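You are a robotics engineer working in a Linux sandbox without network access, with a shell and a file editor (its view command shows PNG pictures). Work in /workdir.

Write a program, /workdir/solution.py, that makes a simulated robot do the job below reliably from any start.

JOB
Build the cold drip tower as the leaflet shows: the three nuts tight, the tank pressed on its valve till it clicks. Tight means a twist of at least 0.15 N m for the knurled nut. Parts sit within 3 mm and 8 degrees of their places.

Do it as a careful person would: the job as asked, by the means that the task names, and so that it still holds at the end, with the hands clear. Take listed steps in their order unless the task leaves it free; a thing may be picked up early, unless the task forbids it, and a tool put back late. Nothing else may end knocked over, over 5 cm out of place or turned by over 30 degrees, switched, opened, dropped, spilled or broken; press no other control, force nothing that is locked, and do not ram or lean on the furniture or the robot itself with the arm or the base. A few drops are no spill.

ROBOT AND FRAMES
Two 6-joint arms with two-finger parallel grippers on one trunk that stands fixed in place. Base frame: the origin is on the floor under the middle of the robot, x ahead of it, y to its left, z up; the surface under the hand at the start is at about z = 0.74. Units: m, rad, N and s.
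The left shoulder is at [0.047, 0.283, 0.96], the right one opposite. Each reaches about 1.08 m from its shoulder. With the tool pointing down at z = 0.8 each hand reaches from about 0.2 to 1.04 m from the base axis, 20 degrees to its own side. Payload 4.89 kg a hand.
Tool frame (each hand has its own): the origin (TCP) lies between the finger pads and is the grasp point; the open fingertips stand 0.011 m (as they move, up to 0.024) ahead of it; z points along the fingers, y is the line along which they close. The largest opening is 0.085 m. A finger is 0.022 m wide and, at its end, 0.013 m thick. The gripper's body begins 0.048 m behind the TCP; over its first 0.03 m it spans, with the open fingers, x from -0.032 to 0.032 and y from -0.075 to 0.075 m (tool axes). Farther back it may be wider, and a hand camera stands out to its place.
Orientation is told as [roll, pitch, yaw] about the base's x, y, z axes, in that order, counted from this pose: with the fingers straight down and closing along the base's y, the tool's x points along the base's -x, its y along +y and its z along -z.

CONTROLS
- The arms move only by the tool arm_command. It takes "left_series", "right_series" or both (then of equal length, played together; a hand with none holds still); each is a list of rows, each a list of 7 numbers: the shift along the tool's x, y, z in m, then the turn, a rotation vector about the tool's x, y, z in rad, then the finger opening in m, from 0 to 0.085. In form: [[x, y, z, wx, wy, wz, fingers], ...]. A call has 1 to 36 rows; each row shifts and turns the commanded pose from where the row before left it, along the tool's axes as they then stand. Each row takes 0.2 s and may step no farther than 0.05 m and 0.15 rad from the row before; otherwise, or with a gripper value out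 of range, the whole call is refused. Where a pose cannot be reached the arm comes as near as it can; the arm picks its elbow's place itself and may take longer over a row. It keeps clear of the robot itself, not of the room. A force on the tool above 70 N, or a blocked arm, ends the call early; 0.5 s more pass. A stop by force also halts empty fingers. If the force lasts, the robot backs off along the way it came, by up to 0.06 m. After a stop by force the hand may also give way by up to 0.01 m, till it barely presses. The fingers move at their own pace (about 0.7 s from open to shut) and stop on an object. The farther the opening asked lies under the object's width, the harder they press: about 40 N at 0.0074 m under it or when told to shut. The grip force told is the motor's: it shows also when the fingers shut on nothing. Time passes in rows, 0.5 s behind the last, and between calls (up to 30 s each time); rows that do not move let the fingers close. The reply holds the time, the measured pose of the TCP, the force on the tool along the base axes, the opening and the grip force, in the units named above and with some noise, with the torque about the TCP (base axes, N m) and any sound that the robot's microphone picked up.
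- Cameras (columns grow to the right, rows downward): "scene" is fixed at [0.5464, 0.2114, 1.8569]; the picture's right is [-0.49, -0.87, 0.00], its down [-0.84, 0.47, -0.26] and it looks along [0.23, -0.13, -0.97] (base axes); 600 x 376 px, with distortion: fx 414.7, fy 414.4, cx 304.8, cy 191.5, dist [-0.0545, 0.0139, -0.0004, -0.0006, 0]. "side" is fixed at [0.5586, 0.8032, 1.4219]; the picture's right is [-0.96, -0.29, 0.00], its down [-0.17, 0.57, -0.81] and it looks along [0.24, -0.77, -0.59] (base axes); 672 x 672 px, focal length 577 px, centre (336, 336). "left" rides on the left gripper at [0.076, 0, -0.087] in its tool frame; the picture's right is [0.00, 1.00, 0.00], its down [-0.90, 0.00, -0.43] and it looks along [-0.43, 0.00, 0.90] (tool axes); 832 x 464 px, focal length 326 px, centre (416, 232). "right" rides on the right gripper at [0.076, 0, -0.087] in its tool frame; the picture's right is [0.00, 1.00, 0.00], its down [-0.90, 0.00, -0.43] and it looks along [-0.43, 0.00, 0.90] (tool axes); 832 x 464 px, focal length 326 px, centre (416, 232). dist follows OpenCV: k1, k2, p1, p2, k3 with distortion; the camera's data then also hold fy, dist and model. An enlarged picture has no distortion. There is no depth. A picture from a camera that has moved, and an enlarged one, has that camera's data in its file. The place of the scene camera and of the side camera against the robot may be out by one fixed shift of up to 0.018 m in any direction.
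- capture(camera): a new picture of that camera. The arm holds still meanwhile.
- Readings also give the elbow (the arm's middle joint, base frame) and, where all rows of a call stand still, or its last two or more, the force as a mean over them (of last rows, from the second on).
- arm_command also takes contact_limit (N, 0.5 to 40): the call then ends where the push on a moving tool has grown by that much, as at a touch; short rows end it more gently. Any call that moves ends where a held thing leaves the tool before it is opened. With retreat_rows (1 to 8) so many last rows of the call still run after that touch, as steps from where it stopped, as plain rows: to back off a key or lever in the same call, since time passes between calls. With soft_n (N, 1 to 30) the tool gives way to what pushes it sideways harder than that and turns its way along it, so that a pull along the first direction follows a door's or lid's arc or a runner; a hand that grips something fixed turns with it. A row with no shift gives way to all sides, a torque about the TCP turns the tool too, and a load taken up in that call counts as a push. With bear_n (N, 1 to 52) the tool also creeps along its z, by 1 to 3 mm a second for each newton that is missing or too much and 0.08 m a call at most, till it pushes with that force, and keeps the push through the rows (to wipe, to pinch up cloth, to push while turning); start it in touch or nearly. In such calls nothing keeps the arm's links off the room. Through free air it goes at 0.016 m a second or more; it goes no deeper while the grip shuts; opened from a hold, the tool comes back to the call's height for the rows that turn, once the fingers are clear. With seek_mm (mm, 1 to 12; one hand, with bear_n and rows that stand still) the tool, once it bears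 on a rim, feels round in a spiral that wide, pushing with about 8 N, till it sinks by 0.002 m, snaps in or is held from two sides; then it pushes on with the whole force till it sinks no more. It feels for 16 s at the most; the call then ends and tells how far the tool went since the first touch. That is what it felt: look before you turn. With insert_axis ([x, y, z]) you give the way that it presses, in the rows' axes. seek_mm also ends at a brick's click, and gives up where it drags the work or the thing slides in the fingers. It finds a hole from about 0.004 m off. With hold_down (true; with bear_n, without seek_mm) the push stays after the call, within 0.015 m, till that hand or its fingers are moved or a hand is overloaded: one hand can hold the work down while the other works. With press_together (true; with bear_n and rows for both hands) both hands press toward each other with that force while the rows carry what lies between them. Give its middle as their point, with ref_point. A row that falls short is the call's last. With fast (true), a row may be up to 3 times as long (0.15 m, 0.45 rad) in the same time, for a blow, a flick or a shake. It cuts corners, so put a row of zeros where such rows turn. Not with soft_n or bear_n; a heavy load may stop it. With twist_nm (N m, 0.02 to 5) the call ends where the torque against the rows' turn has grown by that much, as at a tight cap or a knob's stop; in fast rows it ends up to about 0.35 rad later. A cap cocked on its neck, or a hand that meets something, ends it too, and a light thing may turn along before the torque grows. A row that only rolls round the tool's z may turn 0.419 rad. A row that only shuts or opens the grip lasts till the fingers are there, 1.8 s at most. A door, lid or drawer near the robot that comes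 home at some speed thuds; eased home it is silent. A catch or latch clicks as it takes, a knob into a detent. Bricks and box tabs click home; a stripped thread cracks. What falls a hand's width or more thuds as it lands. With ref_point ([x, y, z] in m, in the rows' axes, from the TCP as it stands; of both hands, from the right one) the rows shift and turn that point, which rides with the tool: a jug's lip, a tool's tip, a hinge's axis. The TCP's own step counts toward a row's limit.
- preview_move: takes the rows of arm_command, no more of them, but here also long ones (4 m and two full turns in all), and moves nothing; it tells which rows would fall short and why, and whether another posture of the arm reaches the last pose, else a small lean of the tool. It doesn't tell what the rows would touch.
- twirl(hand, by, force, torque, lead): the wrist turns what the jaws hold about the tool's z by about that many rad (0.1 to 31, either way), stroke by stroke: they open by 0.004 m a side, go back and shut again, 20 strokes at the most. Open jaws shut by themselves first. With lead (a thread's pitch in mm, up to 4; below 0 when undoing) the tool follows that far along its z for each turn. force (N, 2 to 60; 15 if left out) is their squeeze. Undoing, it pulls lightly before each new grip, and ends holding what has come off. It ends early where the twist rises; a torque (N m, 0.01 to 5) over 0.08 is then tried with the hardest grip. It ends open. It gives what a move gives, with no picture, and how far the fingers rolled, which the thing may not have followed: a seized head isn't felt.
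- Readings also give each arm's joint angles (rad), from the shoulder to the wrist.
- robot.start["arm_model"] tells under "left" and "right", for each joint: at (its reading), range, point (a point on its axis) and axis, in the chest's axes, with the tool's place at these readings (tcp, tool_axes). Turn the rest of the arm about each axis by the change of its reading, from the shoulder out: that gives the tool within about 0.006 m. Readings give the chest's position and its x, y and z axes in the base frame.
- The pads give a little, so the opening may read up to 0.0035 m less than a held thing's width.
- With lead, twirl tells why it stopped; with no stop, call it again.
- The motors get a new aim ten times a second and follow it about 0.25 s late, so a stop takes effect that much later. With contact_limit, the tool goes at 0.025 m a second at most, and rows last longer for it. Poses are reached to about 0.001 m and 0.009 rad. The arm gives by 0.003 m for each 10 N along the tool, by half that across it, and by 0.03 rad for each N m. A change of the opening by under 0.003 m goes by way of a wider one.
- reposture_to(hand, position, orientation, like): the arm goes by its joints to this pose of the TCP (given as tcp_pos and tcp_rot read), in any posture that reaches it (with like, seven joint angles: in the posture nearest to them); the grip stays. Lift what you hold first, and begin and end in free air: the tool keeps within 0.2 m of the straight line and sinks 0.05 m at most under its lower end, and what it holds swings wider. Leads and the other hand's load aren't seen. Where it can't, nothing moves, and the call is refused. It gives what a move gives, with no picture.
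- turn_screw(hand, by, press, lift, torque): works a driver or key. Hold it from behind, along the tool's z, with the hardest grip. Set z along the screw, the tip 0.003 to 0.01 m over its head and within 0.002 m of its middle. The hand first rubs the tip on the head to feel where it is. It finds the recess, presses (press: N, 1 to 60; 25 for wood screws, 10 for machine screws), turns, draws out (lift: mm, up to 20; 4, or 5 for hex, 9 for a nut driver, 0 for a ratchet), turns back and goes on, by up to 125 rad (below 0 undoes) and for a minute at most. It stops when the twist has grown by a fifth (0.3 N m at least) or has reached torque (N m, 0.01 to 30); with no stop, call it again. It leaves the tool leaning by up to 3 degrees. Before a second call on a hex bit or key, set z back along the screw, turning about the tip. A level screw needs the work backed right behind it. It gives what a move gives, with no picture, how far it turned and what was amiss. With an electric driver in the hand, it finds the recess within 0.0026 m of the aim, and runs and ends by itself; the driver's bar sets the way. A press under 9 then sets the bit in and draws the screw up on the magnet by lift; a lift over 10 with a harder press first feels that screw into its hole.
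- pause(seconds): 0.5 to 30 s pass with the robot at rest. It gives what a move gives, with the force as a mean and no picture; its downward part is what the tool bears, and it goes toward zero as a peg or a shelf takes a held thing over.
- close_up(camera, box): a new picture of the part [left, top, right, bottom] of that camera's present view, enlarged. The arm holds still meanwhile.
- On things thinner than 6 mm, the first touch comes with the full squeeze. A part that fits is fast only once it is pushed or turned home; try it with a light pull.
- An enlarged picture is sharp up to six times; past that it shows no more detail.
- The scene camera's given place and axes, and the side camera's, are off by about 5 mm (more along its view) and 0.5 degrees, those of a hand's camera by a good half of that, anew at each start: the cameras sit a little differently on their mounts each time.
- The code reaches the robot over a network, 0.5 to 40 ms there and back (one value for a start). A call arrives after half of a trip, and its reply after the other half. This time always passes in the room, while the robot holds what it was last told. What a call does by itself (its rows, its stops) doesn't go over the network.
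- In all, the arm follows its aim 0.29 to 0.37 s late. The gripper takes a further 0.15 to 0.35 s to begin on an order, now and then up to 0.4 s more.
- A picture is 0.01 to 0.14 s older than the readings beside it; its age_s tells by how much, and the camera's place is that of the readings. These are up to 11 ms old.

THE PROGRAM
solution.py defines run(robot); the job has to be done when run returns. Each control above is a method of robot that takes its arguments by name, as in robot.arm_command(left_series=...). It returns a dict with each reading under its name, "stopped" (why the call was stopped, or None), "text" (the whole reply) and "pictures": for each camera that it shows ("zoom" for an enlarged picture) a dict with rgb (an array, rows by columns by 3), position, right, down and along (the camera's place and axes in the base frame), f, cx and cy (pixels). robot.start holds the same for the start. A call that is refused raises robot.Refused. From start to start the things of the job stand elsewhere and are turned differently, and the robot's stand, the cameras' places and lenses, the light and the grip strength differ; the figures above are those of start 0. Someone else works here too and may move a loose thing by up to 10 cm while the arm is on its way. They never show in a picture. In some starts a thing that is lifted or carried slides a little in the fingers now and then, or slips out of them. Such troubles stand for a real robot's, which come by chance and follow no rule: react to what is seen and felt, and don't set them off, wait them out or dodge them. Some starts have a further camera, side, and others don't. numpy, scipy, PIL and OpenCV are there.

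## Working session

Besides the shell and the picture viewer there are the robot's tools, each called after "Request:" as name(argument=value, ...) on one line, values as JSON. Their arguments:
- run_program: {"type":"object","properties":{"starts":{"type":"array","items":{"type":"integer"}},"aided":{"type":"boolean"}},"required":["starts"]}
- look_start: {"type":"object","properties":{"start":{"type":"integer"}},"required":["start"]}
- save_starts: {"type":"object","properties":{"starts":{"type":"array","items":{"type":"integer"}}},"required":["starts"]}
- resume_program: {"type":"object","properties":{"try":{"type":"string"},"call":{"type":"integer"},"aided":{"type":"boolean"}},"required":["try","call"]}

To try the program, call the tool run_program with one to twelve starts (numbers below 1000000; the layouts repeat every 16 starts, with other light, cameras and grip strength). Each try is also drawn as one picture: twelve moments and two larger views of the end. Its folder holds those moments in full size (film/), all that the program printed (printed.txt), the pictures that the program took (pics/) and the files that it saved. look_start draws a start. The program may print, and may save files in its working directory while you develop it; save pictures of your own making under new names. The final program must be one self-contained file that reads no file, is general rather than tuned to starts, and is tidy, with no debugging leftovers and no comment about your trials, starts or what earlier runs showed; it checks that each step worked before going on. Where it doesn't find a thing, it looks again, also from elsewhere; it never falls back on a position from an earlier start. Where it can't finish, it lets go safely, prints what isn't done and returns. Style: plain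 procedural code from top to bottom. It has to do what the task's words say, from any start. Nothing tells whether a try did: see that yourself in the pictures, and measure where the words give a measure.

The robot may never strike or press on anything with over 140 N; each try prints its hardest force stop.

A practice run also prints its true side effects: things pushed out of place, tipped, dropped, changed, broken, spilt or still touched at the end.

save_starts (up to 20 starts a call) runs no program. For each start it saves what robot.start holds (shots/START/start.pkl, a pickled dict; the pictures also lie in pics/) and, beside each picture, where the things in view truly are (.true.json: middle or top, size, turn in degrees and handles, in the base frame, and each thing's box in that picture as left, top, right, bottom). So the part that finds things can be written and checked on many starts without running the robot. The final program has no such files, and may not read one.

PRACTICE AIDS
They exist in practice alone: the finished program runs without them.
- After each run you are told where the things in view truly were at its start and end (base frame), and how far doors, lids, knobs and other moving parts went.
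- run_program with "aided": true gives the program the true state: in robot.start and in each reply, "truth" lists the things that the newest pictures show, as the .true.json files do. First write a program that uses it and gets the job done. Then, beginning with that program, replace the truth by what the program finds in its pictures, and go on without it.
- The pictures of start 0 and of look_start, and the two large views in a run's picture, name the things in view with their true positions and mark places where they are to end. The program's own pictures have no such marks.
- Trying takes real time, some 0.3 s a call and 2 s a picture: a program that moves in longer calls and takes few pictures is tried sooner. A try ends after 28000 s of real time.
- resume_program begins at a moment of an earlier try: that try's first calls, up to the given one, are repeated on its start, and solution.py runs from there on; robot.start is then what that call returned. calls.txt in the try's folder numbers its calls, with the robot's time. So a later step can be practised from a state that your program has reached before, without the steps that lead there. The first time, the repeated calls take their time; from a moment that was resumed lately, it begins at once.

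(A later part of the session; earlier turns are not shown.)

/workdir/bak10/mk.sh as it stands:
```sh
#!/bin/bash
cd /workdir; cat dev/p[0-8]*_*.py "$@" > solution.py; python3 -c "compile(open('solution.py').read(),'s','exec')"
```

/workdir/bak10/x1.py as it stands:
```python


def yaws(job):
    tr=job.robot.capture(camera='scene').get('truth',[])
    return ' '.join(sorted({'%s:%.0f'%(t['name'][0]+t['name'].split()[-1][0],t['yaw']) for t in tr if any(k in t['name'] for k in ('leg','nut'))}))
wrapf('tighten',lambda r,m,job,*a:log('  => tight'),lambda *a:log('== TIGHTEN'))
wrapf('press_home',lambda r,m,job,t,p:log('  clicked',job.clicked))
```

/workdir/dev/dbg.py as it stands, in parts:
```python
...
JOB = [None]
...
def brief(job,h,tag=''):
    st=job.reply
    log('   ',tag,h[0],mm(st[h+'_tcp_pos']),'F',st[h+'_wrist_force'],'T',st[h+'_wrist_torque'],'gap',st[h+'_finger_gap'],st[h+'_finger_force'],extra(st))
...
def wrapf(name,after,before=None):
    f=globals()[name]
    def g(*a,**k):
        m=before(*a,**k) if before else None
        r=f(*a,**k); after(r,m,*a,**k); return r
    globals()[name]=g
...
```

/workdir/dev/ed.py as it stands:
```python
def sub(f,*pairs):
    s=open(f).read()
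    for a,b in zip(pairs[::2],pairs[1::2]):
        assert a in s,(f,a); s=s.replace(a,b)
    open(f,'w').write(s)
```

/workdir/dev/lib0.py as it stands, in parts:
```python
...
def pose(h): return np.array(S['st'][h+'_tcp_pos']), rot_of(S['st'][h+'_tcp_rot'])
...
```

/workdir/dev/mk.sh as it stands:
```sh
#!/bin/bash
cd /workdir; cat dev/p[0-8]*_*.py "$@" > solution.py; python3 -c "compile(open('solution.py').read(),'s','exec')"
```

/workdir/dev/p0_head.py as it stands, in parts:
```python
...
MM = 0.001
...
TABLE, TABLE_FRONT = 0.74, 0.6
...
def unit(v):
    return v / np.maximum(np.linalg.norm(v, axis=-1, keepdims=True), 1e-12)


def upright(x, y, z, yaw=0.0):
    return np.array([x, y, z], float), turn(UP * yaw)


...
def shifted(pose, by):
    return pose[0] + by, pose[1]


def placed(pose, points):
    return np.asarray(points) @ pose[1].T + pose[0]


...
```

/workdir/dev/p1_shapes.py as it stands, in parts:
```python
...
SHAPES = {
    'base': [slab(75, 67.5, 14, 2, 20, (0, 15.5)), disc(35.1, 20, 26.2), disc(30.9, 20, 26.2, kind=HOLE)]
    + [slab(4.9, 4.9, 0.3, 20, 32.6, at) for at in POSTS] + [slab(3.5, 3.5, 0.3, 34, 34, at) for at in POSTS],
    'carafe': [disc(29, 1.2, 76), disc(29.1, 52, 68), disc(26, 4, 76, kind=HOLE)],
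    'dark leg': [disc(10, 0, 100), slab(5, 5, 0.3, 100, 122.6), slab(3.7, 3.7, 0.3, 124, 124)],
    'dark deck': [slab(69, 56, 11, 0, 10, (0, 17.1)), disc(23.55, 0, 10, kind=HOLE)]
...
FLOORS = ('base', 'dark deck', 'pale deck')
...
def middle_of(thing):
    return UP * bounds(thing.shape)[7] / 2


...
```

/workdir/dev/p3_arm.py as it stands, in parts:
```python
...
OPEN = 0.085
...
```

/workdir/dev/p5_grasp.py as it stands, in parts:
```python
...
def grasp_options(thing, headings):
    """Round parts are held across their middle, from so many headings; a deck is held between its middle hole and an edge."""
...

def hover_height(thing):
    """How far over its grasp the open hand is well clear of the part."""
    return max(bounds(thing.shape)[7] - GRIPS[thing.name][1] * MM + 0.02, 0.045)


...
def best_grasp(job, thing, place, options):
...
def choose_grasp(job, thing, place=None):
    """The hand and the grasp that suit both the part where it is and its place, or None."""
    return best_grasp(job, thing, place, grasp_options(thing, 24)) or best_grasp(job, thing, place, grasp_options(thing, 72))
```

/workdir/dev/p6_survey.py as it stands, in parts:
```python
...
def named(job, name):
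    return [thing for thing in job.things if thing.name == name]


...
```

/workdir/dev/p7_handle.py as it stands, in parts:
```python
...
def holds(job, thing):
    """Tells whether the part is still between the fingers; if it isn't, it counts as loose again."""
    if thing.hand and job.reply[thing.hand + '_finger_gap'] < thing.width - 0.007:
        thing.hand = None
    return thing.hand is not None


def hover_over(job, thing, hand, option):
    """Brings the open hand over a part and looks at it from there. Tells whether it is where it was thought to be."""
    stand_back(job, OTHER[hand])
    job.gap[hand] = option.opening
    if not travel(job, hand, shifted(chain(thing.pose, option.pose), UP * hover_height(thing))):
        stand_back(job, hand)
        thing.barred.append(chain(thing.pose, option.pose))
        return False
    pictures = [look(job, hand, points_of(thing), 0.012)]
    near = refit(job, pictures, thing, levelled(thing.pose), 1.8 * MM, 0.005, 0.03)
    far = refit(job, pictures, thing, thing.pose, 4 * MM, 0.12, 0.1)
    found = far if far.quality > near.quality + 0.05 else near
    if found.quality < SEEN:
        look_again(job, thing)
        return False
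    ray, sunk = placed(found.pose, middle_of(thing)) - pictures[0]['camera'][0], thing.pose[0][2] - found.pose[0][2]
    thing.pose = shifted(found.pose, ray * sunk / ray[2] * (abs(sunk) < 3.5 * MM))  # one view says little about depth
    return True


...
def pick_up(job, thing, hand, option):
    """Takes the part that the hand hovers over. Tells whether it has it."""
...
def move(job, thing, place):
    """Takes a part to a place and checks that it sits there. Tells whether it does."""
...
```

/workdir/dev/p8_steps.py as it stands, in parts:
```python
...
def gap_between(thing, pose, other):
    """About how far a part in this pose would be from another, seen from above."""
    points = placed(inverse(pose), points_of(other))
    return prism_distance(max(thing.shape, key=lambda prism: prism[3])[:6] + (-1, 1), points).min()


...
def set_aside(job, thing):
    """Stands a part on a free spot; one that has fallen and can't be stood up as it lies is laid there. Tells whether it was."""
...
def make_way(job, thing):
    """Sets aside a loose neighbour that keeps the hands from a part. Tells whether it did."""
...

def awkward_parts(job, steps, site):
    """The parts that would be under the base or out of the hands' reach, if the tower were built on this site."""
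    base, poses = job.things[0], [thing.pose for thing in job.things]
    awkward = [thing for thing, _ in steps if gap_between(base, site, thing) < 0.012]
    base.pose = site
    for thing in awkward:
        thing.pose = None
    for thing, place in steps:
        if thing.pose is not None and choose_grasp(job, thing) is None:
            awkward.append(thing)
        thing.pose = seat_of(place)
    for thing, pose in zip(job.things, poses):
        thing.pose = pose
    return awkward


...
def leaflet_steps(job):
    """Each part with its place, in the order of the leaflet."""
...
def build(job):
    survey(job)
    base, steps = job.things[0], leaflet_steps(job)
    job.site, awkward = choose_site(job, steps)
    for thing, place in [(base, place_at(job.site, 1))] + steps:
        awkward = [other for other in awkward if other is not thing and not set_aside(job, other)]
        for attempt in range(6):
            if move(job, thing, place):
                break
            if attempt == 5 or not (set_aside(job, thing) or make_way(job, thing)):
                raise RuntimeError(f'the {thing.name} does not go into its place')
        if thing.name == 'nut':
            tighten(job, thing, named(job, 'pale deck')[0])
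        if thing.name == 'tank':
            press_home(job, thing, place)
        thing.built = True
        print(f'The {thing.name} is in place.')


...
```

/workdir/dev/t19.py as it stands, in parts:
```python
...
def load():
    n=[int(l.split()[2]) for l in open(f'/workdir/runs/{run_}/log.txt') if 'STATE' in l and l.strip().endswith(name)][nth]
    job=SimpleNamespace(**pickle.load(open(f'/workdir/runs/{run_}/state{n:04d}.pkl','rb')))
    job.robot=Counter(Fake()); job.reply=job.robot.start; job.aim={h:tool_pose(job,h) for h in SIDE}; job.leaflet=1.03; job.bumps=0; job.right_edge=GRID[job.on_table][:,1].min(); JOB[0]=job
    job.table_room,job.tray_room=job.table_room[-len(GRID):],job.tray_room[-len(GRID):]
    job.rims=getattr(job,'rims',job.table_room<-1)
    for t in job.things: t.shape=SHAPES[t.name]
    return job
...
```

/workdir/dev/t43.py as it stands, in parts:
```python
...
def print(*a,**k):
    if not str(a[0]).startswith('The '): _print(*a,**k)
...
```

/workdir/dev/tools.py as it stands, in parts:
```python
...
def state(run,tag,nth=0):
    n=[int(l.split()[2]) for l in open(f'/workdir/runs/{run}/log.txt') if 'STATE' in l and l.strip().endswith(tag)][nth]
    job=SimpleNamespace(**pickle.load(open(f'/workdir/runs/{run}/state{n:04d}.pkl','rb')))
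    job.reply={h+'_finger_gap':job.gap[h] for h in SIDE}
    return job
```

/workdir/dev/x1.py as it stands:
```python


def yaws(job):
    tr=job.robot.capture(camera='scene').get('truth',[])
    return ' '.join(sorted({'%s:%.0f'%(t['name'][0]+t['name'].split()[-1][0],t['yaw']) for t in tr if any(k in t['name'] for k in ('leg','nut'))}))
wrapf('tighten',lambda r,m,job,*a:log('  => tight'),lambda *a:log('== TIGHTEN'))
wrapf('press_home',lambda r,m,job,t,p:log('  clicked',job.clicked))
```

```bash
cd /workdir/dev; cat p1_shapes.py p4_look.py p4b_find.py; cat t64.py
```

```text
# ---------------------------------------------------------------- the parts, as stacks of prisms (sizes in mm)

SOLID, HOLE = 0, 1


def slab(half_x, half_y, corner, z0, z1, at=(0, 0), kind=SOLID):
    return (kind,) + tuple(v * MM for v in (at[0], at[1], half_x, half_y, corner, z0, z1))


def disc(radius, z0, z1, at=(0, 0), kind=SOLID):
    return slab(radius, radius, radius, z0, z1, at, kind)


POSTS = [(0, 56.1), (-52.2, -20), (52.2, -20)]
SHAPES = {
    'base': [slab(75, 67.5, 14, 2, 20, (0, 15.5)), disc(35.1, 20, 26.2), disc(30.9, 20, 26.2, kind=HOLE)]
    + [slab(4.9, 4.9, 0.3, 20, 32.6, at) for at in POSTS] + [slab(3.5, 3.5, 0.3, 34, 34, at) for at in POSTS],
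    'carafe': [disc(29, 1.2, 76), disc(29.1, 52, 68), disc(26, 4, 76, kind=HOLE)],
    'dark leg': [disc(10, 0, 100), slab(5, 5, 0.3, 100, 122.6), slab(3.7, 3.7, 0.3, 124, 124)],
    'dark deck': [slab(69, 56, 11, 0, 10, (0, 17.1)), disc(23.55, 0, 10, kind=HOLE)]
    + [slab(5.5, 5.5, 0.2, 0, 10, at, HOLE) for at in POSTS],
    'cup': [disc(22.9, 0.5, 66), disc(28, 24.3, 29.3), disc(20.2, 4, 66, kind=HOLE)],
    'sieve': [disc(18.8, 0, 3.1), disc(2, 3.1, 41.7), disc(6, 41.7, 53.5)],
    'plate': [disc(18.8, 0, 5.6), disc(24.6, 5.6, 8.4), disc(6.9, 8.4, 22.2)],
    'pale leg': [disc(10, 0, 85), disc(2.9, 85, 105.5), disc(2, 107, 107)],
    'pale deck': [slab(69, 56, 11, 0, 10, (0, 17.1)), disc(8.3, 0, 10, kind=HOLE)]
    + [disc(3.8, 0, 10, at, HOLE) for at in POSTS],
    'nut': [disc(8.3, 0, 5.8), disc(12, 5.8, 16), disc(3.6, 16, 16, kind=HOLE)],
    'valve': [disc(2, 0, 0), disc(7.7, 5, 20.4), disc(15.9, 20.4, 31.8), disc(6.9, 31.8, 41.4)],
    'tank': [disc(19, 0, 14), disc(29, 14, 78.5), disc(26, 17, 78.5, kind=HOLE)],
    'lid': [disc(24, 0, 5.8), disc(29.7, 5.8, 8.7), disc(6.9, 8.7, 22.5)],
}
FLOORS = ('base', 'dark deck', 'pale deck')
ANGULAR = FLOORS + ('dark leg',)


def prism_distance(prism, points):
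    """Signed distance from points to one prism, in the frame of its part."""
    _, x, y, half_x, half_y, corner, z0, z1 = prism
    dx = np.abs(points[..., 0] - x) - (half_x - corner)
    dy = np.abs(points[..., 1] - y) - (half_y - corner)
    side = np.hypot(np.maximum(dx, 0), np.maximum(dy, 0)) + np.minimum(np.maximum(dx, dy), 0) - corner
    end = np.maximum(z0 - points[..., 2], points[..., 2] - z1)
    return np.hypot(np.maximum(side, 0), np.maximum(end, 0)) + np.minimum(np.maximum(side, end), 0)


def perimeter(prism):
    _, x, y, half_x, half_y, corner, _, _ = prism
    angle = (np.arange(97) + 0.5) * np.pi / 48
    way = np.stack([np.cos(angle), np.sin(angle)], 1)
    return np.sign(way) * [half_x - corner, half_y - corner] + corner * way + [x, y]


def outline(prism):
    """Evenly spaced points round a prism, and the tangents there."""
    line = perimeter(prism)
    along = np.concatenate([[0], np.cumsum(np.linalg.norm(np.diff(line, axis=0), axis=1))])
    count = int(along[-1] / np.clip(along[-1] / 60, 1.5 * MM, 4 * MM))
    at = (np.arange(count) + 0.5) * along[-1] / count
    ahead, behind = (np.stack([np.interp(at + step, along, line[:, k]) for k in (0, 1)], 1) for step in (0.3 * MM, -0.3 * MM))
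    return (ahead + behind) / 2, unit(ahead - behind)


def model_edges(shape, eye):
    """Points and tangents on the rims of a shape and on its side outlines as seen from the eye."""
    points, tangents = [], []
    for prism in shape:
        kind, x, y, _, _, _, z0, z1 = prism
        rim, way = outline(prism)
        for z in {z0, z1}:
            points.append(np.column_stack([rim, np.full(len(rim), z)]))
            tangents.append(np.column_stack([way, np.zeros(len(rim))]))
        if kind != HOLE and z1 - z0 > 3 * MM and prism_distance(prism, np.array([eye[0], eye[1], z0 + MM])) > 5 * MM:
            line = perimeter(prism)
            bearing = wrap(np.arctan2(line[:, 1] - eye[1], line[:, 0] - eye[0]) - np.arctan2(y - eye[1], x - eye[0]))
            heights = np.arange(z0 + MM, z1 - 0.5 * MM, np.clip((z1 - z0) / 12, MM, 3 * MM))
            for corner in line[[bearing.argmin(), bearing.argmax()]]:
                points.append(np.column_stack([np.tile(corner, (len(heights), 1)), heights]))
                tangents.append(np.tile(UP, (len(heights), 1)))
    return np.vstack(points), np.vstack(tangents)


def bounds(shape):
    """A box round a shape."""
    return (SOLID, 0, 0, max(abs(p[1]) + p[3] for p in shape), max(abs(p[2]) + p[4] for p in shape), 0,
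            min(p[6] for p in shape), max(p[7] for p in shape))


def middle_of(thing):
    return UP * bounds(thing.shape)[7] / 2


def resting(thing, lean, yaw):
    """The pose of a part that rests with this lean on a floor through the origin."""
    height = max(prism[3] * np.sin(lean) - z * np.cos(lean) for prism in thing.shape for z in prism[6:])
    return UP * height, turn(UP * yaw) @ turn([0, lean, 0])


def box_crossing(prism, points, rays):
    """At what shares of their lengths the rays from the points enter and leave the box round a prism."""
    _, x, y, half_x, half_y, _, z0, z1 = prism
    ends = (np.array([[[x - half_x, y - half_y, z0]], [[x + half_x, y + half_y, z1]]]) - points) / (rays + 1e-12)
    return np.maximum(ends.min(0).max(1), 0.003), np.minimum(ends.max(0).min(1), 1)


def hidden(points, eye, shape, pose):
    """Which of the points the shape hides from the eye."""
    points, eye = placed(inverse(pose), points), placed(inverse(pose), eye)
    rays, result = eye - points, np.zeros(len(points), bool)
    if np.less(*box_crossing(bounds(shape), points, rays)).any():
        for k, prism in enumerate(shape):
            enter, leave = box_crossing(prism, points, rays)
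            through = (enter < leave) & ~result
            if prism[0] == SOLID and through.any():
                samples = points[through, None] + rays[through, None] * np.linspace(enter[through], leave[through], 12).T[..., None]
                inside = prism_distance(prism, samples) < -0.1 * MM
                for hole in shape[k:]:
                    if hole[0] == HOLE:
                        inside &= prism_distance(hole, samples) > 0.1 * MM
                result[through] = inside.any(1)
    return result


# ---------------------------------------------------------------- taking pictures

WIDTH, HEIGHT, FOCAL = 832, 464, 326.4


def hand_shape(gap):
    """The gripper as prisms in the tool frame, to tell what it hides."""
    y, z = gap / 2 / MM, fingertip(gap) / MM
    shape = [slab(19, 40, 1, -90, -47), disc(39, -290, -90)]
    for side in (1, -1):
        shape += [slab(12, 7.5, 1, z - 38, z + 1, (0, side * (y + 6.3))), slab(19, 17, 1, z - 62, z - 38, (0, side * (y + 14))),
                  slab(19, y / 2 + 3, 1, -70, z - 52, (0, side * (y / 2 + 10))), slab(15, 9, 1, -90, -31, (0, side * 68))]
    return shape


def picture_of(job, hand, reply):
    """The picture in a reply, with the pose of its camera and of both grippers."""
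    data = reply['pictures'].get('zoom') or reply['pictures'][hand]
    frame = Rotation.from_matrix(np.column_stack([data['right'], data['down'], data['along']])).as_matrix()
    return {'camera': on_mount((np.array(data['position']), frame), job.mount[hand]), 'f': data['f'], 'cx': data['cx'], 'cy': data['cy'],
            'hand': hand, 'tool': tool_pose(job, hand), 'image': cv2.GaussianBlur(data['rgb'].astype(np.float32), (0, 0), 0.7),
            'hands': [(hand_shape(job.reply[name + '_finger_gap']), tool_pose(job, name)) for name in SIDE]}


def capture(job, hand):
    return picture_of(job, hand, job.robot.capture(camera=hand))


def look(job, hand, points, border=0.008):
    """An enlarged picture from a hand's camera that takes in these points and a border round them."""
    local = placed(inverse(chain(tool_pose(job, hand), CAMERA)), points)
    size = np.array([WIDTH, HEIGHT])
    pixels = np.clip(local[:, :2] / np.maximum(local[:, 2:], 0.02) * FOCAL + size / 2, 0, size)
    box = size * np.clip(((np.ptp(pixels, axis=0) + 2 * border * FOCAL / max(local[:, 2].mean(), 0.05)) / size).max(), 1 / 6, 1)
    corner = np.clip((pixels.min(0) + pixels.max(0) - box) / 2, 0, size - box)
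    return picture_of(job, hand, job.robot.close_up(camera=hand, box=[int(v) for v in (*corner, *(corner + box))]))


def points_of(thing, pose=None):
    return placed(pose or thing.pose, shape_balls(thing.shape)[:, :3])


def viewpoints(point, elevations, distances):
    """Tool poses whose camera sees the point from all round."""
    poses = []
    for heading in np.radians(np.arange(-150, 151, 12)):
        for elevation in np.radians(elevations):
            sight = np.array([np.cos(heading) * np.cos(elevation), np.sin(heading) * np.cos(elevation), -np.sin(elevation)])
            for aside in (0.3, 0.6):
                frame = tool_frame(heading, np.pi / 2 - elevation - aside)
                poses += [(point - sight * distance - frame @ CAMERA[0], frame) for distance in distances]
    return poses


def watch(job, hand, point, elevations, distances, wish, skip=(), other=None):
    """Brings a hand's camera to where it sees the point freely. wish rates the directions from which it may look."""
    other = other or arm_now(job, OTHER[hand])
    poses = [job.aim[hand]] + viewpoints(point, elevations, distances)
    postures = postures_of(hand, poses)
    room, spare = clearance(job, hand, postures, hand_balls(OPEN), other=other)
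    cameras = [chain(pose, CAMERA) for pose in poses]
    back = np.array([camera[0] for camera in cameras]) - point
    ray = point + unit(back)[:, None] * np.linspace(0.025, 0.25, 16)[:, None]
    past_arm = (cdist(ray.reshape(-1, 3), other[0]) - other[1]).min(1).reshape(len(ray), -1)
    free = np.minimum(room_distance(job, ray, skip), past_arm + 0.008).min(1)
    cost = 2 * np.clip(1 - free / 0.012, 0, 2) - wish(unit(back)) + np.linalg.norm(back, axis=1) + 0.3 * np.clip(1 - room / 0.05, 0, 1)
    cost += 0.5 * travel_length(postures - postures[0]) + 0.25 * (np.arange(len(poses)) > 0)
    cost[(room < 0.022) | (spare < 0.005)] = np.inf
    local = placed(inverse(cameras[0]), point)
    elevation = np.degrees(np.arcsin(unit(back[0])[2]))
    if (np.abs(local[:2]) > np.array([0.4, 0.38]) * local[2]).any() or not min(elevations) - 6 < elevation < max(elevations) + 8 \
            or not 0.8 * min(distances) < local[2] < 1.15 * max(distances):
        cost[0] = np.inf
    job.gap[hand] = OPEN
    for k in np.argsort(cost)[:3]:
        if np.isfinite(cost[k]) and (k == 0 or travel(job, hand, poses[k])):
            return True
    return False


# ---------------------------------------------------------------- finding the parts

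# the prisms of a part that show its colour, and that colour against the table's: log red/green, log blue/green, log brightness
COLOURS = {
    'base': ([0], (-0.17, -0.11, -0.25)),
    'dark deck': ([0], (0.35, -0.27, -0.7)),
    'pale deck': ([0], (0.22, -0.42, -0.2)),
    'dark leg': ([0], (0.4, -0.35, -1.3)),
    'pale leg': ([0], (0.26, -0.5, -0.55)),
    'cup': ([0], (0.53, -1.1, -1.05)),
    'carafe': ([1], (-0.6, -0.8, -0.7)),
    'tank': ([1], (-0.33, 0.22, -0.75)),
    'lid': ([1], (0.36, -0.29, -0.85)),
    'valve': ([2, 3], (0.23, -0.95, -0.5)),
    'nut': ([1], (0.24, -0.9, -0.45)),
    'plate': ([1], (0, 0, 0.2)),
    'sieve': ([0, 2], (0, 0, -0.1)),
}
# the leans in which a part that has fallen over comes to rest
LYING = {'carafe': (90, 180), 'tank': (90, 180), 'cup': (97, 80, 180), 'sieve': (104,), 'dark leg': (90,), 'pale leg': (90,),
         'nut': (90, 57, 180), 'valve': (90, 64, 133, 180)}
TRAY_COLOUR = (-0.14, 0.17, -0.55)
PLAIN, SURE, SEEN = 0.8, 0.68, 0.55  # the quality that a fit needs: from afar, from close by, and where the part is expected
CELL = 0.004
GRID = np.stack(np.meshgrid(np.arange(0.604, 1.2, CELL), np.arange(-0.58, 0.58, CELL), TABLE, indexing='ij'), -1)[:, :, 0]


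def cells_near(point, radius):
    return np.linalg.norm((GRID - point)[..., :2], axis=2) < radius


def at_cells(values, points):
    """The values of a map over the grid under these points."""
    cells = np.clip(np.round((points[..., :2] - GRID[0, 0, :2]) / CELL).astype(int), 0, np.array(values.shape) - 1)
    return values[cells[..., 0], cells[..., 1]]


def log_colours(rgb):
    red, green, blue = np.moveaxis(np.log(rgb + 6), -1, 0)
    return np.stack([red - green, blue - green, green], -1)


def table_colour(pictures):
    """The colour that a camera gives the table, which is the brightest large thing in its wide pictures."""
    points = GRID[:100:4, ::4].reshape(-1, 3)
    colours = np.vstack([log_colours(sample(p['image'], project(p, points[in_view(p, points, [])])[None])[0]) for p in pictures])
    return np.median(colours[colours[:, 2] > np.percentile(colours[:, 2], 60)], 0)


def likeness(job, picture, colour):
    """How well each pixel matches a colour, from 0 to 1."""
    if 'colours' not in picture:
        picture['colours'] = log_colours(picture['image']) - job.white[picture['hand']]
    spread = 0.045 + 0.16 * np.hypot(colour[0], colour[1])
    off = (picture['colours'] - np.float32(colour)) / np.float32([spread, spread, 0.8])
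    return np.exp(-0.5 * (off ** 2).sum(2))


def roughness(picture):
    light = np.log(picture['image'][..., 1] + 10)
    return np.clip(cv2.GaussianBlur(np.abs(light - cv2.GaussianBlur(light, (0, 0), 2)), (0, 0), 1.5) / 0.03, 0, 1)


def masked(picture, values, blockers):
    """Two layers: the values of a picture's pixels where none of the blockers shows, and 1 there; elsewhere both are 0."""
    mask = np.ones(picture['image'].shape[:2], np.uint8)
    for shape, pose in blockers + picture['hands']:
        for prism in shape:
            rim = perimeter(prism)[::4]
            points = placed(pose, np.column_stack([np.tile(rim, (2, 1)), np.repeat(prism[6:], len(rim))]))
            points = points[placed(inverse(picture['camera']), points)[:, 2] > 0.02]
            if prism[0] != HOLE and len(points) > 2:
                cv2.fillConvexPoly(mask, cv2.convexHull(project(picture, points).astype(np.int32)), 0)
    mask = cv2.erode(mask, np.ones((5, 5), np.uint8))
    return np.dstack([values * mask, mask]).astype(np.float32)


def mean_over_views(pictures, maps, points):
    """For each group of points: the mean of the masked maps at their pixels. It counts less where little is seen."""
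    total = 0
    for picture, layers in zip(pictures, maps):
        pixels = project(picture, points.reshape(-1, *points.shape[-2:]))
        total = total + np.vstack([cv2.remap(layers, part[..., 0], part[..., 1], cv2.INTER_LINEAR).mean(1)
                                   for part in np.array_split(pixels, 1 + len(pixels) // 30000)])
    return (total[:, 0] / (total[:, 1] + 0.25)).reshape(points.shape[:-2])


def blockers_of(job, but=()):
    return [(thing.shape, thing.pose) for thing in job.things if thing.pose is not None and all(thing is not other for other in but)]


def resting_poses(thing, lean, height):
    """The poses in which a part can rest with this lean on a floor at about this height, relative to its spot on the table."""
    yaws = np.radians(np.arange(0, 360, 12)) if thing.name in FLOORS or 0 < lean < 180 else [0]
    heights = (0.004, 0.013, 0.021) if 'deck' in thing.name else (0.002,)
    return [shifted(resting(thing, np.radians(lean), yaw), (height + z) * UP) for z in heights for yaw in yaws]


def colour_points(thing):
    """Points of a part that show its colour."""
    prisms, points = COLOURS[thing.name][0], []
    for prism in (thing.shape[k] for k in prisms):
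        rim = outline(prism)[0]
        rim = rim[np.linspace(0, len(rim), 24 // len(prisms), endpoint=False).astype(int)] - prism[1:3]
        inset = 1 if thing.name in ('carafe', 'plate') else max(0.7, 1 - 0.006 / prism[3])
        points.append(np.column_stack([rim * inset + prism[1:3], np.resize(np.linspace(*prism[6:], 11)[1::2], len(rim))]))
    return np.vstack(points)


def candidates(job, pictures, thing, rests, allowed, room, blockers):
    """The poses in which the part's colour points fall best on its colour, with their scores, the best first.

    room tells for each cell of the grid how far off the other parts are.
    """
    points = colour_points(thing)
    maps = [likeness(job, picture, COLOURS[thing.name][1]) for picture in pictures]
    if thing.name in ('plate', 'sieve'):
        maps = [values ** 0.125 * roughness(picture) for values, picture in zip(maps, pictures)]
    maps = [masked(picture, values * picture.get('news', 1), blockers) for picture, values in zip(pictures, maps)]
    middle, reach = points.mean(0), np.ptp(points[:, :2], axis=0).max() / 2
    rough = mean_over_views(pictures, maps, GRID[:, :, None] + placed(rests[0], middle)[2] * UP)
    rough = ndimage.uniform_filter(rough, 1 + 2 * int(reach / CELL + 0.5)) * allowed * (room > max(0.004, 0.5 * min(reach, 0.02)))
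    spots = GRID.reshape(-1, 3)[np.argsort(-rough, axis=None)[:300 if len(rests) > 1 else 2000]]
    rests = [shifted(rest, -(rest[1] @ middle) * [1, 1, 0]) for rest in rests]
    points = spots[:, None] + np.array([placed(rest, points) for rest in rests])[:, None]
    scores = mean_over_views(pictures, maps, points) * (at_cells(room, points).min(-1) > -0.004)
    found = []
    for k, spot in zip(*np.unravel_index(np.argsort(-scores, axis=None)[:3000], scores.shape)):
        if len(found) < 8 and scores[k, spot] > 0.05 and all(
                np.linalg.norm(spots[spot] - spots[other]) > max(reach, 0.015) or np.trace(rests[k][1].T @ rests[j][1]) < 2.4
                for j, other in found):
            found.append((k, spot))
    return [(scores[k, spot], shifted(rests[k], spots[spot])) for k, spot in found]


def refit(job, pictures, thing, pose, shift, lean, spin):
    """Fits a part that is about at this pose. A round part keeps its turn."""
    spread = [shift, shift, shift, lean, lean, spin * (thing.name in ANGULAR)]
    return fit(pictures, thing.shape, pose, spread, blockers_of(job, [thing]), pose[1], pose[0] + pose[1] @ middle_of(thing))


def find(job, pictures, thing, allowed, leans=(0,), floor=None, close=()):
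    """The best fit of a part that rests with one of these leans in the allowed cells, on the table or on a floor of the tower.

    It is fitted in the close pictures, if any.
    """
    height, below = 0, [thing]
    if floor:
        height = floor.pose[0][2] + floor.shape[0][7] - TABLE
        below += [floor] + [other for other in job.things if other.pose and other.pose[0][2] < TABLE + height - 0.03]
        allowed = allowed & (prism_distance(floor.shape[0][:6] + (-1, 1), placed(inverse(floor.pose), GRID)) < 0)
    room = parts_distance(job, GRID + (height + (0.04 if thing.name in FLOORS else 0.011)) * UP, below)
    best, worth = SimpleNamespace(quality=0), 0
    for lean in leans:
        for score, pose in candidates(job, pictures, thing, resting_poses(thing, lean, height), allowed, room, blockers_of(job, below)):
            if score > worth:
                spread = (4 * MM, 0.15) if 0 < lean < 180 else (4.5 * MM, 0.1) if thing.name in FLOORS else (3 * MM, 0.02)
                found = refit(job, close or pictures, thing, pose, *spread, 0.07)
                if found.quality ** 2 * score > worth:
                    best, worth = found, found.quality ** 2 * score
    if worth:
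        spins = (0, -0.52, 0.52) if thing.name == 'dark leg' else (0,)
        again = max((refit(job, close or pictures, thing, chain(best.pose, upright(0, 0, 0, spin)), 2 * MM, 0.03, 0.02 + 0.3 * max(spins))
                     for spin in spins), key=lambda one: one.quality)
        best = again if again.quality > best.quality - 0.02 else best
    return best


from tools import *
import time
G=choose_grasp.__globals__
job=state('040_start296','nut',1)
name=sys.argv[1]; thing=[t for t in named(job,name) if not t.built][0]
job.things=[t for t in job.things if t.built or t is thing]
job.rims[:]=False
base=job.things[0]
if len(sys.argv)>2:
    d=np.array([float(sys.argv[2]),float(sys.argv[3]),base.pose[0][2]])-base.pose[0]
    for t in job.things: t.pose=shifted(t.pose,d)
print(base.pose[0])
ys=np.arange(0.16,-0.161,-0.02)
for dx in np.arange(0.25,-0.1,-0.02):
    row=''
    for dy in ys:
        thing.pose=upright(base.pose[0][0]+dx,base.pose[0][1]+dy,TABLE); thing.barred=[]
        if gap_between(thing,thing.pose,base)<0.001 or (abs(dy)<0.075 and -0.052<dx<0.083): row+=' #'; continue
        c=best_grasp(job,thing,None,grasp_options(thing,24))
        row+=' .' if c else ' X'
    print('%4.0f'%(dx*1000),row)
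```

```bash
cd /workdir/dev; python3 - <<'E'
from ed import sub
sub('p7_handle.py',
"""    ray, sunk = placed(found.pose, middle_of(thing)) - pictures[0]['camera'][0], thing.pose[0][2] - found.pose[0][2]
    thing.pose = shifted(found.pose, ray * sunk / ray[2] * (abs(sunk) < 3.5 * MM))  # one view says little about depth
""",
"""    ray, back = unit(placed(found.pose, middle_of(thing)) - pictures[0]['camera'][0]), thing.pose[0] - found.pose[0]
    thing.pose = shifted(found.pose, ray * (ray @ back) / 2 * (np.linalg.norm(back) < 5 * MM))  # one view says little about depth
""")
sub('p5_grasp.py',
"""def hover_height(thing):""",
'''def off_centre_options(thing):
    """Grasps with the hand wide open and to one side of the part, so that one finger draws it to the middle."""
    options = []
    for option in grasp_options(thing, 48):
        for share in (-1, -0.5, 0.5, 1):
            aside = share * max((OPEN - option.width) / 2 - 4 * MM, 0)
            by = option.pose[1] @ [0, aside, 0] + abs(aside) / 4 * option.pose[1][:, 2] * (1 - thing.pose[1][2] ** 2)
            options.append(SimpleNamespace(pose=shifted(option.pose, by), cost=option.cost + 4 * abs(share), width=option.width, opening=OPEN))
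    return options


def hover_height(thing):''')
E
cat > t68.py <<'E'
from tools import *
import time
G=choose_grasp.__globals__
job=state('040_start296','nut',1)
name=sys.argv[1]; thing=[t for t in named(job,name) if not t.built][0]
print('as it was',thing.pose[0])
t0=time.time(); c=best_grasp(job,thing,None,off_centre_options(thing)); print(c and (c[0],c[1].pose[0].round(3),c[1].pose[1].round(2),c[1].cost),time.time()-t0)
job.things=[t for t in job.things if t.built or t is thing]
job.rims[:]=False
base=job.things[0]
print(base.pose[0])
ys=np.arange(0.08,-0.081,-0.02)
for dx in np.arange(0.16,0.09,-0.01):
    row=''
    for dy in ys:
        thing.pose=upright(base.pose[0][0]+dx,base.pose[0][1]+dy,TABLE); thing.barred=[]
        if gap_between(thing,thing.pose,base)<0.001 or (abs(dy)<0.075 and -0.052<dx<0.083): row+=' #'; continue
        c=choose_grasp(job,thing)
        row+=' .' if c else ' o' if best_grasp(job,thing,None,off_centre_options(thing)) else ' X'
    print('%4.0f'%(dx*1000),row)
E
cat tools.py | head -40; cd ..; dev/mk.sh dev/dbg.py dev/x1.py; cd dev; (python3 t68.py nut > /tmp/a1 2>&1 & python3 t68.py lid > /tmp/a2 2>&1 & python3 t68.py tank > /tmp/a3 2>&1; wait); cat /tmp/a1 /tmp/a2 /tmp/a3
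```

```text
import sys,json,glob,pickle,os
from PIL import Image
for f in sorted(glob.glob('/workdir/dev/p[0-8]*_*.py')): exec(open(f).read())
def loadpic(png,mount=None,hand=None):
    d=json.load(open(png[:-4]+'.json')); rgb=np.array(Image.open(png).convert('RGB'))
    R=Rotation.from_matrix(np.array([d['right'],d['down'],d['along']]).T).as_matrix()
    return dict(pose=(np.array(d['position']),R),camera=on_mount((np.array(d['position']),R),np.zeros(6) if mount is None else mount),f=d['f'],cx=d['cx'],cy=d['cy'],mount=np.zeros(6) if mount is None else mount,rgb=rgb,image=cv2.GaussianBlur(rgb.astype(np.float32),(0,0),0.7),hands=[(hand_shape(OPEN),chain((np.array(d['position']),R),inverse(CAMERA)))],hand=hand or ('left' if 'left' in png else 'right'))
def draw(pic,items,others=(),up=1):
    im=(255*(pic['rgb']/255.)**0.7).astype(np.uint8)
    im=cv2.resize(im,None,fx=up,fy=up,interpolation=cv2.INTER_CUBIC)
    for k,(shape,pose) in enumerate(items):
        pts=visible_edges(pic,shape,pose,list(others)+[it for j,it in enumerate(items) if j!=k])[0]
        if len(pts)==0: continue
        for u,v in (project(pic,placed(pose,pts))+0.5)*up-0.5:
            cv2.circle(im,(int(u*16),int(v*16)),14,[(0,255,255),(255,0,255),(0,255,0)][k%3],-1,cv2.LINE_AA,4)
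    return im
def crop(im,pic,P,half,up=1):
    u,v=(project(pic,np.array([P]))[0]*up).astype(int)
    big=np.pad(im,((half,half),(half,half),(0,0)))
    u=np.clip(u,0,im.shape[1]); v=np.clip(v,0,im.shape[0])
    return big[v:v+2*half,u:u+2*half][::-1,::-1]
def sheet(ims,cols,out='/workdir/pics/m1.png'):
    h=max(i.shape[0] for i in ims); w=max(i.shape[1] for i in ims)
    W=np.zeros((h*((len(ims)+cols-1)//cols),w*cols,3),np.uint8)
    for k,i in enumerate(ims): W[(k//cols)*h:(k//cols)*h+i.shape[0],(k%cols)*w:(k%cols)*w+i.shape[1]]=i
    Image.fromarray(W).save(out)
NAMES={'tower base':'base','coffee carafe':'carafe','filter cup':'cup','filter sieve':'sieve','shower plate':'plate','drip valve':'valve','tank lid':'lid','knurled nut':'nut'}
def true_pose(t):
    n=NAMES.get(t['name'],t['name']); yaw=np.radians(t['yaw'])
    off={'base':15.5,'dark deck':17.1,'pale deck':17.1}.get(n,0)*MM
    p=np.array([t['centre'][0],t['centre'][1],t['foot_top_z'][0]])-turn(UP*yaw)@[0,off,0]
    return n,(p,turn(UP*yaw))
def truths(s):
    seen={}
    for f in sorted(glob.glob(f'/workdir/shots/{s%16}/pics/*.true.json')):
        for t in json.load(open(f))['things']: seen[(t['name'],tuple(t['centre']))]=t
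    return [true_pose(t) for t in seen.values()]
def refine_shape(name,groups,params,iters=4):
    """groups: list of (pics,pose); params: list of lists of (prism,field) that change together"""
    shape=[list(p) for p in SHAPES[name]]; poses=[g[1] for g in groups]
as it was [0.92861292 0.20337441 0.73783528]
('left', array([-0.012,  0.006,  0.028]), array([[ 0.25,  0.97, -0.07],
       [ 0.93, -0.26, -0.25],
       [-0.26,  0.  , -0.97]]), np.float64(2.2617993877991496)) 2.406857490539551
[0.77148347 0.13731245 0.73880565]
 160  . . . . . . . . .
 150  . . . . . . . . .
 140  . . . . . . . . .
 130  . . . . . . . . .
 120  . . . . . . . . .
 110  . . . . . o o o .
 100  . o o X X X X o o
  90  . # # # # X # # o
as it was [ 0.81221162 -0.33248179  0.73895108]
('right', array([0.   , 0.016, 0.035]), array([[-1.,  0.,  0.],
       [ 0.,  1.,  0.],
       [ 0.,  0., -1.]]), np.float64(2.0)) 2.660693407058716
[0.77148347 0.13731245 0.73880565]
 160  . . . . . . . . .
 150  . . . . . . . . .
 140  . . . . . . . . .
 130  . . . . o o . . .
 120  . . . . o o . . .
 110  . # # # # # # # .
 100  # # # # # # # # #
  90  # # # # # # # # #
as it was [0.94370075 0.04866196 0.7394562 ]
('right', array([-0.001, -0.006,  0.07 ]), array([[-0.8 , -0.38,  0.46],
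       [-0.33,  0.92,  0.19],
       [-0.5 ,  0.  , -0.87]]), np.float64(2.5235987755982987)) 2.1713452339172363
[0.77148347 0.13731245 0.73880565]
 160  . . . . . . . . .
 150  . . . . . . . . .
 140  . . . . . . . . .
 130  . . . . X X . . .
 120  . . . X X X o . .
 110  . # # # # # # # .
 100  # # # # # # # # #
  90  # # # # # # # # #
```

```bash
cd /workdir/dev; python3 - <<'E'
from ed import sub
sub('p8_steps.py',
"""def awkward_parts(job, steps, site):""",
'''def draw_out(job, thing):
    """Picks up a part that stands too close to the tower for any plain grasp. Tells whether there is a way to try."""
    choice = None if holds(job, thing) or thing.name in FLOORS else best_grasp(job, thing, None, off_centre_options(thing))
    if choice and hover_over(job, thing, *choice) and pick_up(job, thing, *choice):
        thing.grasp[0][1] = -thing.grasp[1][1] @ middle_of(thing)
    return choice is not None


def awkward_parts(job, steps, site):''',
"not (set_aside(job, thing) or make_way(job, thing)):","not (set_aside(job, thing) or make_way(job, thing) or draw_out(job, thing)):")
E
cat rs1.py; cat dbg.py; ls ../runs/040_start296/*.pkl | tail -8; grep -n -E "== MOVE|look_again|LOOK" ../runs/040_start296/printed.txt | tail -8; tail -30 ../runs/040_start296/printed.txt | cut -c1-220
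```

```text
def build(job):
    d=pickle.load(open(STATEFILE,'rb'))
    for k,v in d.items(): setattr(job,k,v)
    JOB[0]=job
    for t in job.things: t.shape=SHAPES[t.name]
    for thing,place in leaflet_steps(job):
        if thing.built: continue
        if thing.name==UNTIL: break
        if not move(job,thing,place): log('FAILED'); break
        if thing.name=='nut': tighten(job,thing,named(job,'pale deck')[0])
        if thing.name=='tank': press_home(job,thing,place)
        thing.built=True


import pickle, time, os, traceback
JOB = [None]
START = int(os.getcwd().split('start')[-1]) if 'start' in os.getcwd() else 0
NAMES={'tower base':'base','coffee carafe':'carafe','filter cup':'cup','filter sieve':'sieve','shower plate':'plate','drip valve':'valve','tank lid':'lid','knurled nut':'nut'}
def log(*a):
    with open('log.txt','a') as f: print('%4.0f'%(JOB[0].reply.get('time_s',0) if JOB[0] else 0),*a,file=f)
def mm(v,n=1): return '['+' '.join('%.*f'%(n,x*1000) for x in np.ravel(v))+']'
def ps(p): return '-' if p is None else '%s y%.1f l%.1f'%(mm(p[0]),np.degrees(yaw_of(p)),np.degrees(lean_of(p)))
def extra(r):
    return [l[:150] for l in r['text'].split('\n') if l and not l.startswith(('left_','right_','chest','time_s','left joints','right joints'))]
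def brief(job,h,tag=''):
    st=job.reply
    log('   ',tag,h[0],mm(st[h+'_tcp_pos']),'F',st[h+'_wrist_force'],'T',st[h+'_wrist_torque'],'gap',st[h+'_finger_gap'],st[h+'_finger_force'],extra(st))
def truth(job,thing):
    ts=[t for t in TRUTH if NAMES.get(t['name'],t['name'])==thing.name]
    if not ts or thing.pose is None: return ''
    t=min(ts,key=lambda t:np.linalg.norm(np.array(t['centre'])-thing.pose[0]-0.03*UP)); yaw=np.radians(t['yaw'])
    p=np.array([t['centre'][0],t['centre'][1],t['foot_top_z'][0]])-turn(UP*yaw)@[0,{'base':15.5,'dark deck':17.1,'pale deck':17.1}.get(thing.name,0)*MM,0]
    return 'TRUE%s y%.0f l%.0f'%(mm(p-thing.pose[0]),t['yaw'],t['tilt']) if np.linalg.norm(p-thing.pose[0])<0.03 else ''
def wrapf(name,after,before=None):
    f=globals()[name]
    def g(*a,**k):
        m=before(*a,**k) if before else None
        r=f(*a,**k); after(r,m,*a,**k); return r
    globals()[name]=g
Q=[]
wrapf('refit',lambda r,m,job,pics,thing,*a:Q.append('%s%.0f'%(thing.name[0],r.quality*100)))
wrapf('fit_held',lambda r,m,job,pics,thing:Q.append('H%.0f'%(r.quality*100)))
def _find(r,m,job,pics,thing,*a,**k): del Q[m:]; Q.append('%s%.0f'%(thing.name[0],r.quality*100))
wrapf('find',_find,lambda *a,**k:len(Q))
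def qs():
    s=' '.join(Q); Q.clear(); return s
def _take(r,m,job,hand,reply,resync=False):
    JOB[0]=job
    e=[l for l in extra(reply) if ('heard' in l or 'left the tool' in l or 'short by' in l or ('stopped' in l and 'contact' not in l and 'as was asked' not in l))]
    if 'fingers rolled' in reply['text'] or ('as was asked' in reply['text'] and job.things[11].hand): brief(job,hand,'TW')
    elif e: log('    !',hand,e)
wrapf('take_reply',_take)
def _survey(r,m,job):
    log('SURVEY',qs(),'cpu %.0f'%time.process_time(),mm(job.mount['left']),mm(job.mount['right']))
    pickle.dump(dict(things=[(t.name,t.pose) for t in job.things],mount=job.mount,white=job.white,on_table=job.on_table,table_room=job.table_room,tray_room=job.tray_room,rims=job.rims),open('survey.pkl','wb'))
wrapf('survey',_survey)
wrapf('choose_site',lambda r,m,job,steps:log('SITE',ps(r[0]),[t.name for t in r[1]],'cpu %.0f'%time.process_time()))
wrapf('move',lambda r,m,job,thing,place:log('  =>',r,thing.name,ps(thing.pose),'seat',mm(thing.pose[0]-seat_of(place)[0])),lambda job,thing,place:log('== MOVE',thing.name,ps(thing.pose),'to',ps(seat_of(place))))
wrapf('hover_over',lambda r,m,job,thing,hand,o:log('  hover',r,qs(),'d',mm(thing.pose[0]-m[0]),'l%.1f'%np.degrees(lean_of(thing.pose)),truth(job,thing)),lambda job,thing,hand,o:thing.pose)
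wrapf('pick_up',lambda r,m,job,thing,hand,o:log('  pick',r,hand,'tilt %.0f w%.0f'%(np.degrees(lean_of((0,-(m[1]@o.pose[1])))),o.width*1000),qs(),'gap',job.reply[hand+'_finger_gap'],job.reply[hand+'_finger_force']),lambda job,thing,hand,o:thing.pose)
wrapf('travel',lambda r,m,job,hand,goal,**k:r or log('    ! travel failed',hand,mm(goal[0]),job.reply.get('stopped')))
wrapf('watch',lambda r,m,*a,**k:r or log('    ! watch failed'))
wrapf('look_again',lambda r,m,job,thing:log('  look_again',thing.name,qs(),ps(thing.pose)))
PICS=[]
TRUTH=[]
DIS=[]
def _pic(r,m,job,hand,reply):
    TRUTH[:]=reply.get('truth',[])
wrapf('picture_of',_pic)
wrapf('look',lambda r,m,*a,**k:PICS.append(r))
NREC=[0]
def _measure(r,m,job,thing,place,hands):
    NREC[0]+=1; tgt=target_for(thing,place)
    log('  meas%d'%NREC[0],r,qs(),'moved',mm(thing.pose[0]-m[0][0]),'seat moved',mm(tgt[0]-m[1][0]),'off',mm(thing.pose[0]-tgt[0]),'y%.1f l%.1f'%(np.degrees(wrap(yaw_of(thing.pose)-yaw_of(tgt))),np.degrees(lean_of(thing.pose))),truth(job,thing))
    pickle.dump(dict(pics=[dict(p,image=cv2.imencode('.jpg',p['image'].round().astype(np.uint8),[1,95])[1]) for p in PICS[-len(hands):]],index=[t is thing for t in job.things].index(True),before=m[2],things=[(t.name,t.pose,t.hand) for t in job.things]),open('rec%03d.pkl'%NREC[0],'wb')); PICS.clear()
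wrapf('measure',_measure,lambda job,thing,place,hands:(thing.pose,seat_of(place),[t.pose for t in job.things]))
wrapf('lower',lambda r,m,job,thing,place:log('  lower',mm(thing.pose[0]-seat_of(place)[0]),'from',mm(m),'F',job.reply.get((thing.hand or 'left')+'_wrist_force'),'stop' if job.reply['stopped'] else 'free'),lambda job,thing,place:thing.pose[0]-seat_of(place)[0])
_run=run
def run(robot):
    try: _run(robot)
    except Exception: log(traceback.format_exc()); print('EXCEPTION')
    log('END cpu %.0f'%time.process_time())
class Counter:
    def __init__(s,robot): s.r=robot; s.n=0; s.start=robot.start; s.Refused=robot.Refused; s.last=0
    def __getattr__(s,name):
        def f(**k):
            s.n+=1; r=getattr(s.r,name)(**k)
            if name not in ('capture','close_up'): s.last=s.n
            return r
        return f
_run2=run
def run(robot): _run2(Counter(robot))
def dump_state(job,tag):
    d={k:v for k,v in vars(job).items() if k not in ('robot','reply','first_round')}
    pickle.dump(d,open('state%04d.pkl'%job.robot.last,'wb')); log('  STATE',job.robot.last,tag)
wrapf('move',lambda r,m,*a:None,lambda job,thing,place:dump_state(job,thing.name))
../runs/040_start296/state0245.pkl
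../runs/040_start296/state0275.pkl
../runs/040_start296/state0311.pkl
../runs/040_start296/state0340.pkl
../runs/040_start296/state0369.pkl
../runs/040_start296/state0403.pkl
../runs/040_start296/state0443.pkl
../runs/040_start296/survey.pkl
The base is in place.
The carafe is in place.
The dark leg is in place.
The dark leg is in place.
The dark leg is in place.
The dark deck is in place.
The cup is in place.
The sieve is in place.
The plate is in place.
The pale leg is in place.
The pale leg is in place.
The pale leg is in place.
The pale deck is in place.
The nut is in place.
Stopped: the nut does not go into its place. Not in place: tank, lid, valve, nut, nut
```

```bash
cd /workdir/dev; tail -14 ../runs/040_start296/log.txt | cut -c1-200; cat > rs3.py <<'E'


def build(job):
    d=pickle.load(open('/workdir/runs/040_start296/state0443.pkl','rb'))
    for k,v in d.items(): setattr(job,k,v)
    JOB[0]=job
    for t in job.things: t.shape=SHAPES[t.name]
    for thing,place in leaflet_steps(job):
        if thing.built: continue
        for attempt in range(6):
            if move(job, thing, place):
                break
            if attempt == 5 or not (set_aside(job, thing) or make_way(job, thing) or draw_out(job, thing)):
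                raise RuntimeError(f'the {thing.name} does not go into its place')
        break
wrapf('grip',lambda r,m,job,hand,gap:brief(job,hand,'grip'))
E
cd ..; dev/mk.sh dev/dbg.py dev/x1.py dev/rs3.py
```

```text
 698   meas41 True n72 p85 p100 moved [-0.3 -0.5 -1.1] seat moved [0.8 -0.2 0.0] off [-1.1 -0.3 -1.1] y0.0 l1.2 
 698   => True nut [827.8 139.2 970.6] y104.4 l1.2 seat [-1.1 -0.3 -1.1]
 698 == TIGHTEN
 770     TW l [828.1 139.8 999.3] F [-0.5, 0.4, -0.6] T [0.0, -0.01, -0.01] gap 0.0347 0.0 ['fingers rolled: 18.326', 'strokes: 7']
 832     TW l [828.2 140.7 997.7] F [0.6, -0.7, 0.4] T [0.01, -0.03, 0.01] gap 0.0347 0.0 ['fingers rolled: 15.708', 'strokes: 6']
 867     TW l [829.1 140.4 997.2] F [1.1, 0.2, 0.1] T [0.03, 0.04, -0.03] gap 0.0347 0.1 ['fingers rolled: 4.206', 'strokes: 4', 'stopped: the twist at the wrist rose to the torque asked for']
 874   meas42 True n77 p85 moved [-0.5 0.4 -0.5] seat moved [-0.5 0.0 -0.1] off [-1.2 0.5 -0.4] y0.0 l1.0 
 874   => tight
 874   STATE 443 nut
 874 == MOVE nut [928.6 203.4 737.8] y-0.2 l0.0 to [751.0 190.1 971.7] y89.8 l0.0
 926   look_again nut n0 n2 t85 l92 v90 n87 n88 n78 n70 n84 [882.9 126.8 739.3] y-0.0 l1.7
 926   hover False  d [-45.7 -76.5 1.5] l1.7 
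 926   => False nut [882.9 126.8 739.3] y-0.0 l1.7 seat [131.9 -63.3 -232.3]
 938 END cpu 102
```

Request:
resume_program(try="040_start296", call=443)

```text
start 296: the program ran to its end; ended at 3756 s after 1846 calls; force stops 0; side effects: drip high0 on the floor; drip high1 on the floor; picture: runs/042_start296/film.png
truly, at the start (base frame, m): tower base middle [0.811, 0.115, 0.757], turned -90.0 degrees; dark leg middle [0.928, -0.085, 0.807], turned -90.0 degrees; pale leg middle [0.866, -0.085, 0.798], turned -90.0 degrees; dark leg middle [0.928, -0.165, 0.807], turned -90.0 degrees; pale leg middle [0.866, -0.165, 0.798], turned -90.0 degrees; dark leg middle [0.928, -0.245, 0.807], turned -90.0 degrees; pale leg middle [0.866, -0.245, 0.798], turned -90.0 degrees; dark deck middle [0.875, 0.43, 0.766], turned -90.0 degrees; pale deck middle [0.725, 0.43, 0.766], turned -90.0 degrees; coffee carafe middle [0.953, -0.363, 0.778], turned -92.0 degrees; filter cup middle [0.752, -0.068, 0.778], turned 1.0 degrees; filter sieve middle [0.737, 0.002, 0.767], turned 152.0 degrees; shower plate middle [0.676, 0.207, 0.751], turned 60.0 degrees; drip valve middle [0.799, -0.002, 0.761], turned -147.0 degrees; tank lid middle [0.813, -0.331, 0.751], turned -79.0 degrees; knurled nut middle [0.928, 0.203, 0.748], turned 20.0 degrees
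truly, at the end (base frame, m): tower base middle [0.788, 0.14, 0.757], turned -90.0 degrees; dark leg middle [0.829, 0.139, 0.822], turned -90.0 degrees; pale leg middle [0.518, -0.063, 0.01], turned -129.0 degrees; dark leg middle [0.749, 0.19, 0.823], turned -90.0 degrees; pale leg middle [0.29, 0.053, 0.01], turned 99.0 degrees; dark leg middle [0.748, 0.086, 0.823], turned -90.0 degrees; pale leg middle [0.866, -0.245, 0.798], turned -90.0 degrees; dark deck middle [0.782, 0.136, 0.88], turned -90.0 degrees; pale deck middle [0.725, 0.43, 0.766], turned -90.0 degrees; coffee carafe middle [0.773, 0.14, 0.798], turned -65.0 degrees; filter cup middle [0.752, -0.068, 0.778], turned 1.0 degrees; filter sieve middle [0.737, 0.002, 0.767], turned 152.0 degrees; shower plate middle [0.676, 0.207, 0.751], turned 60.0 degrees; drip valve middle [0.799, -0.002, 0.761], turned -147.0 degrees; tank lid middle [0.813, -0.331, 0.751], turned -79.0 degrees; knurled nut middle [0.794, 0.102, 0.894], turned 139.0 degrees
Stopped: the nut is nowhere to be seen. Not in place: tank, lid, valve, nut, nut
```

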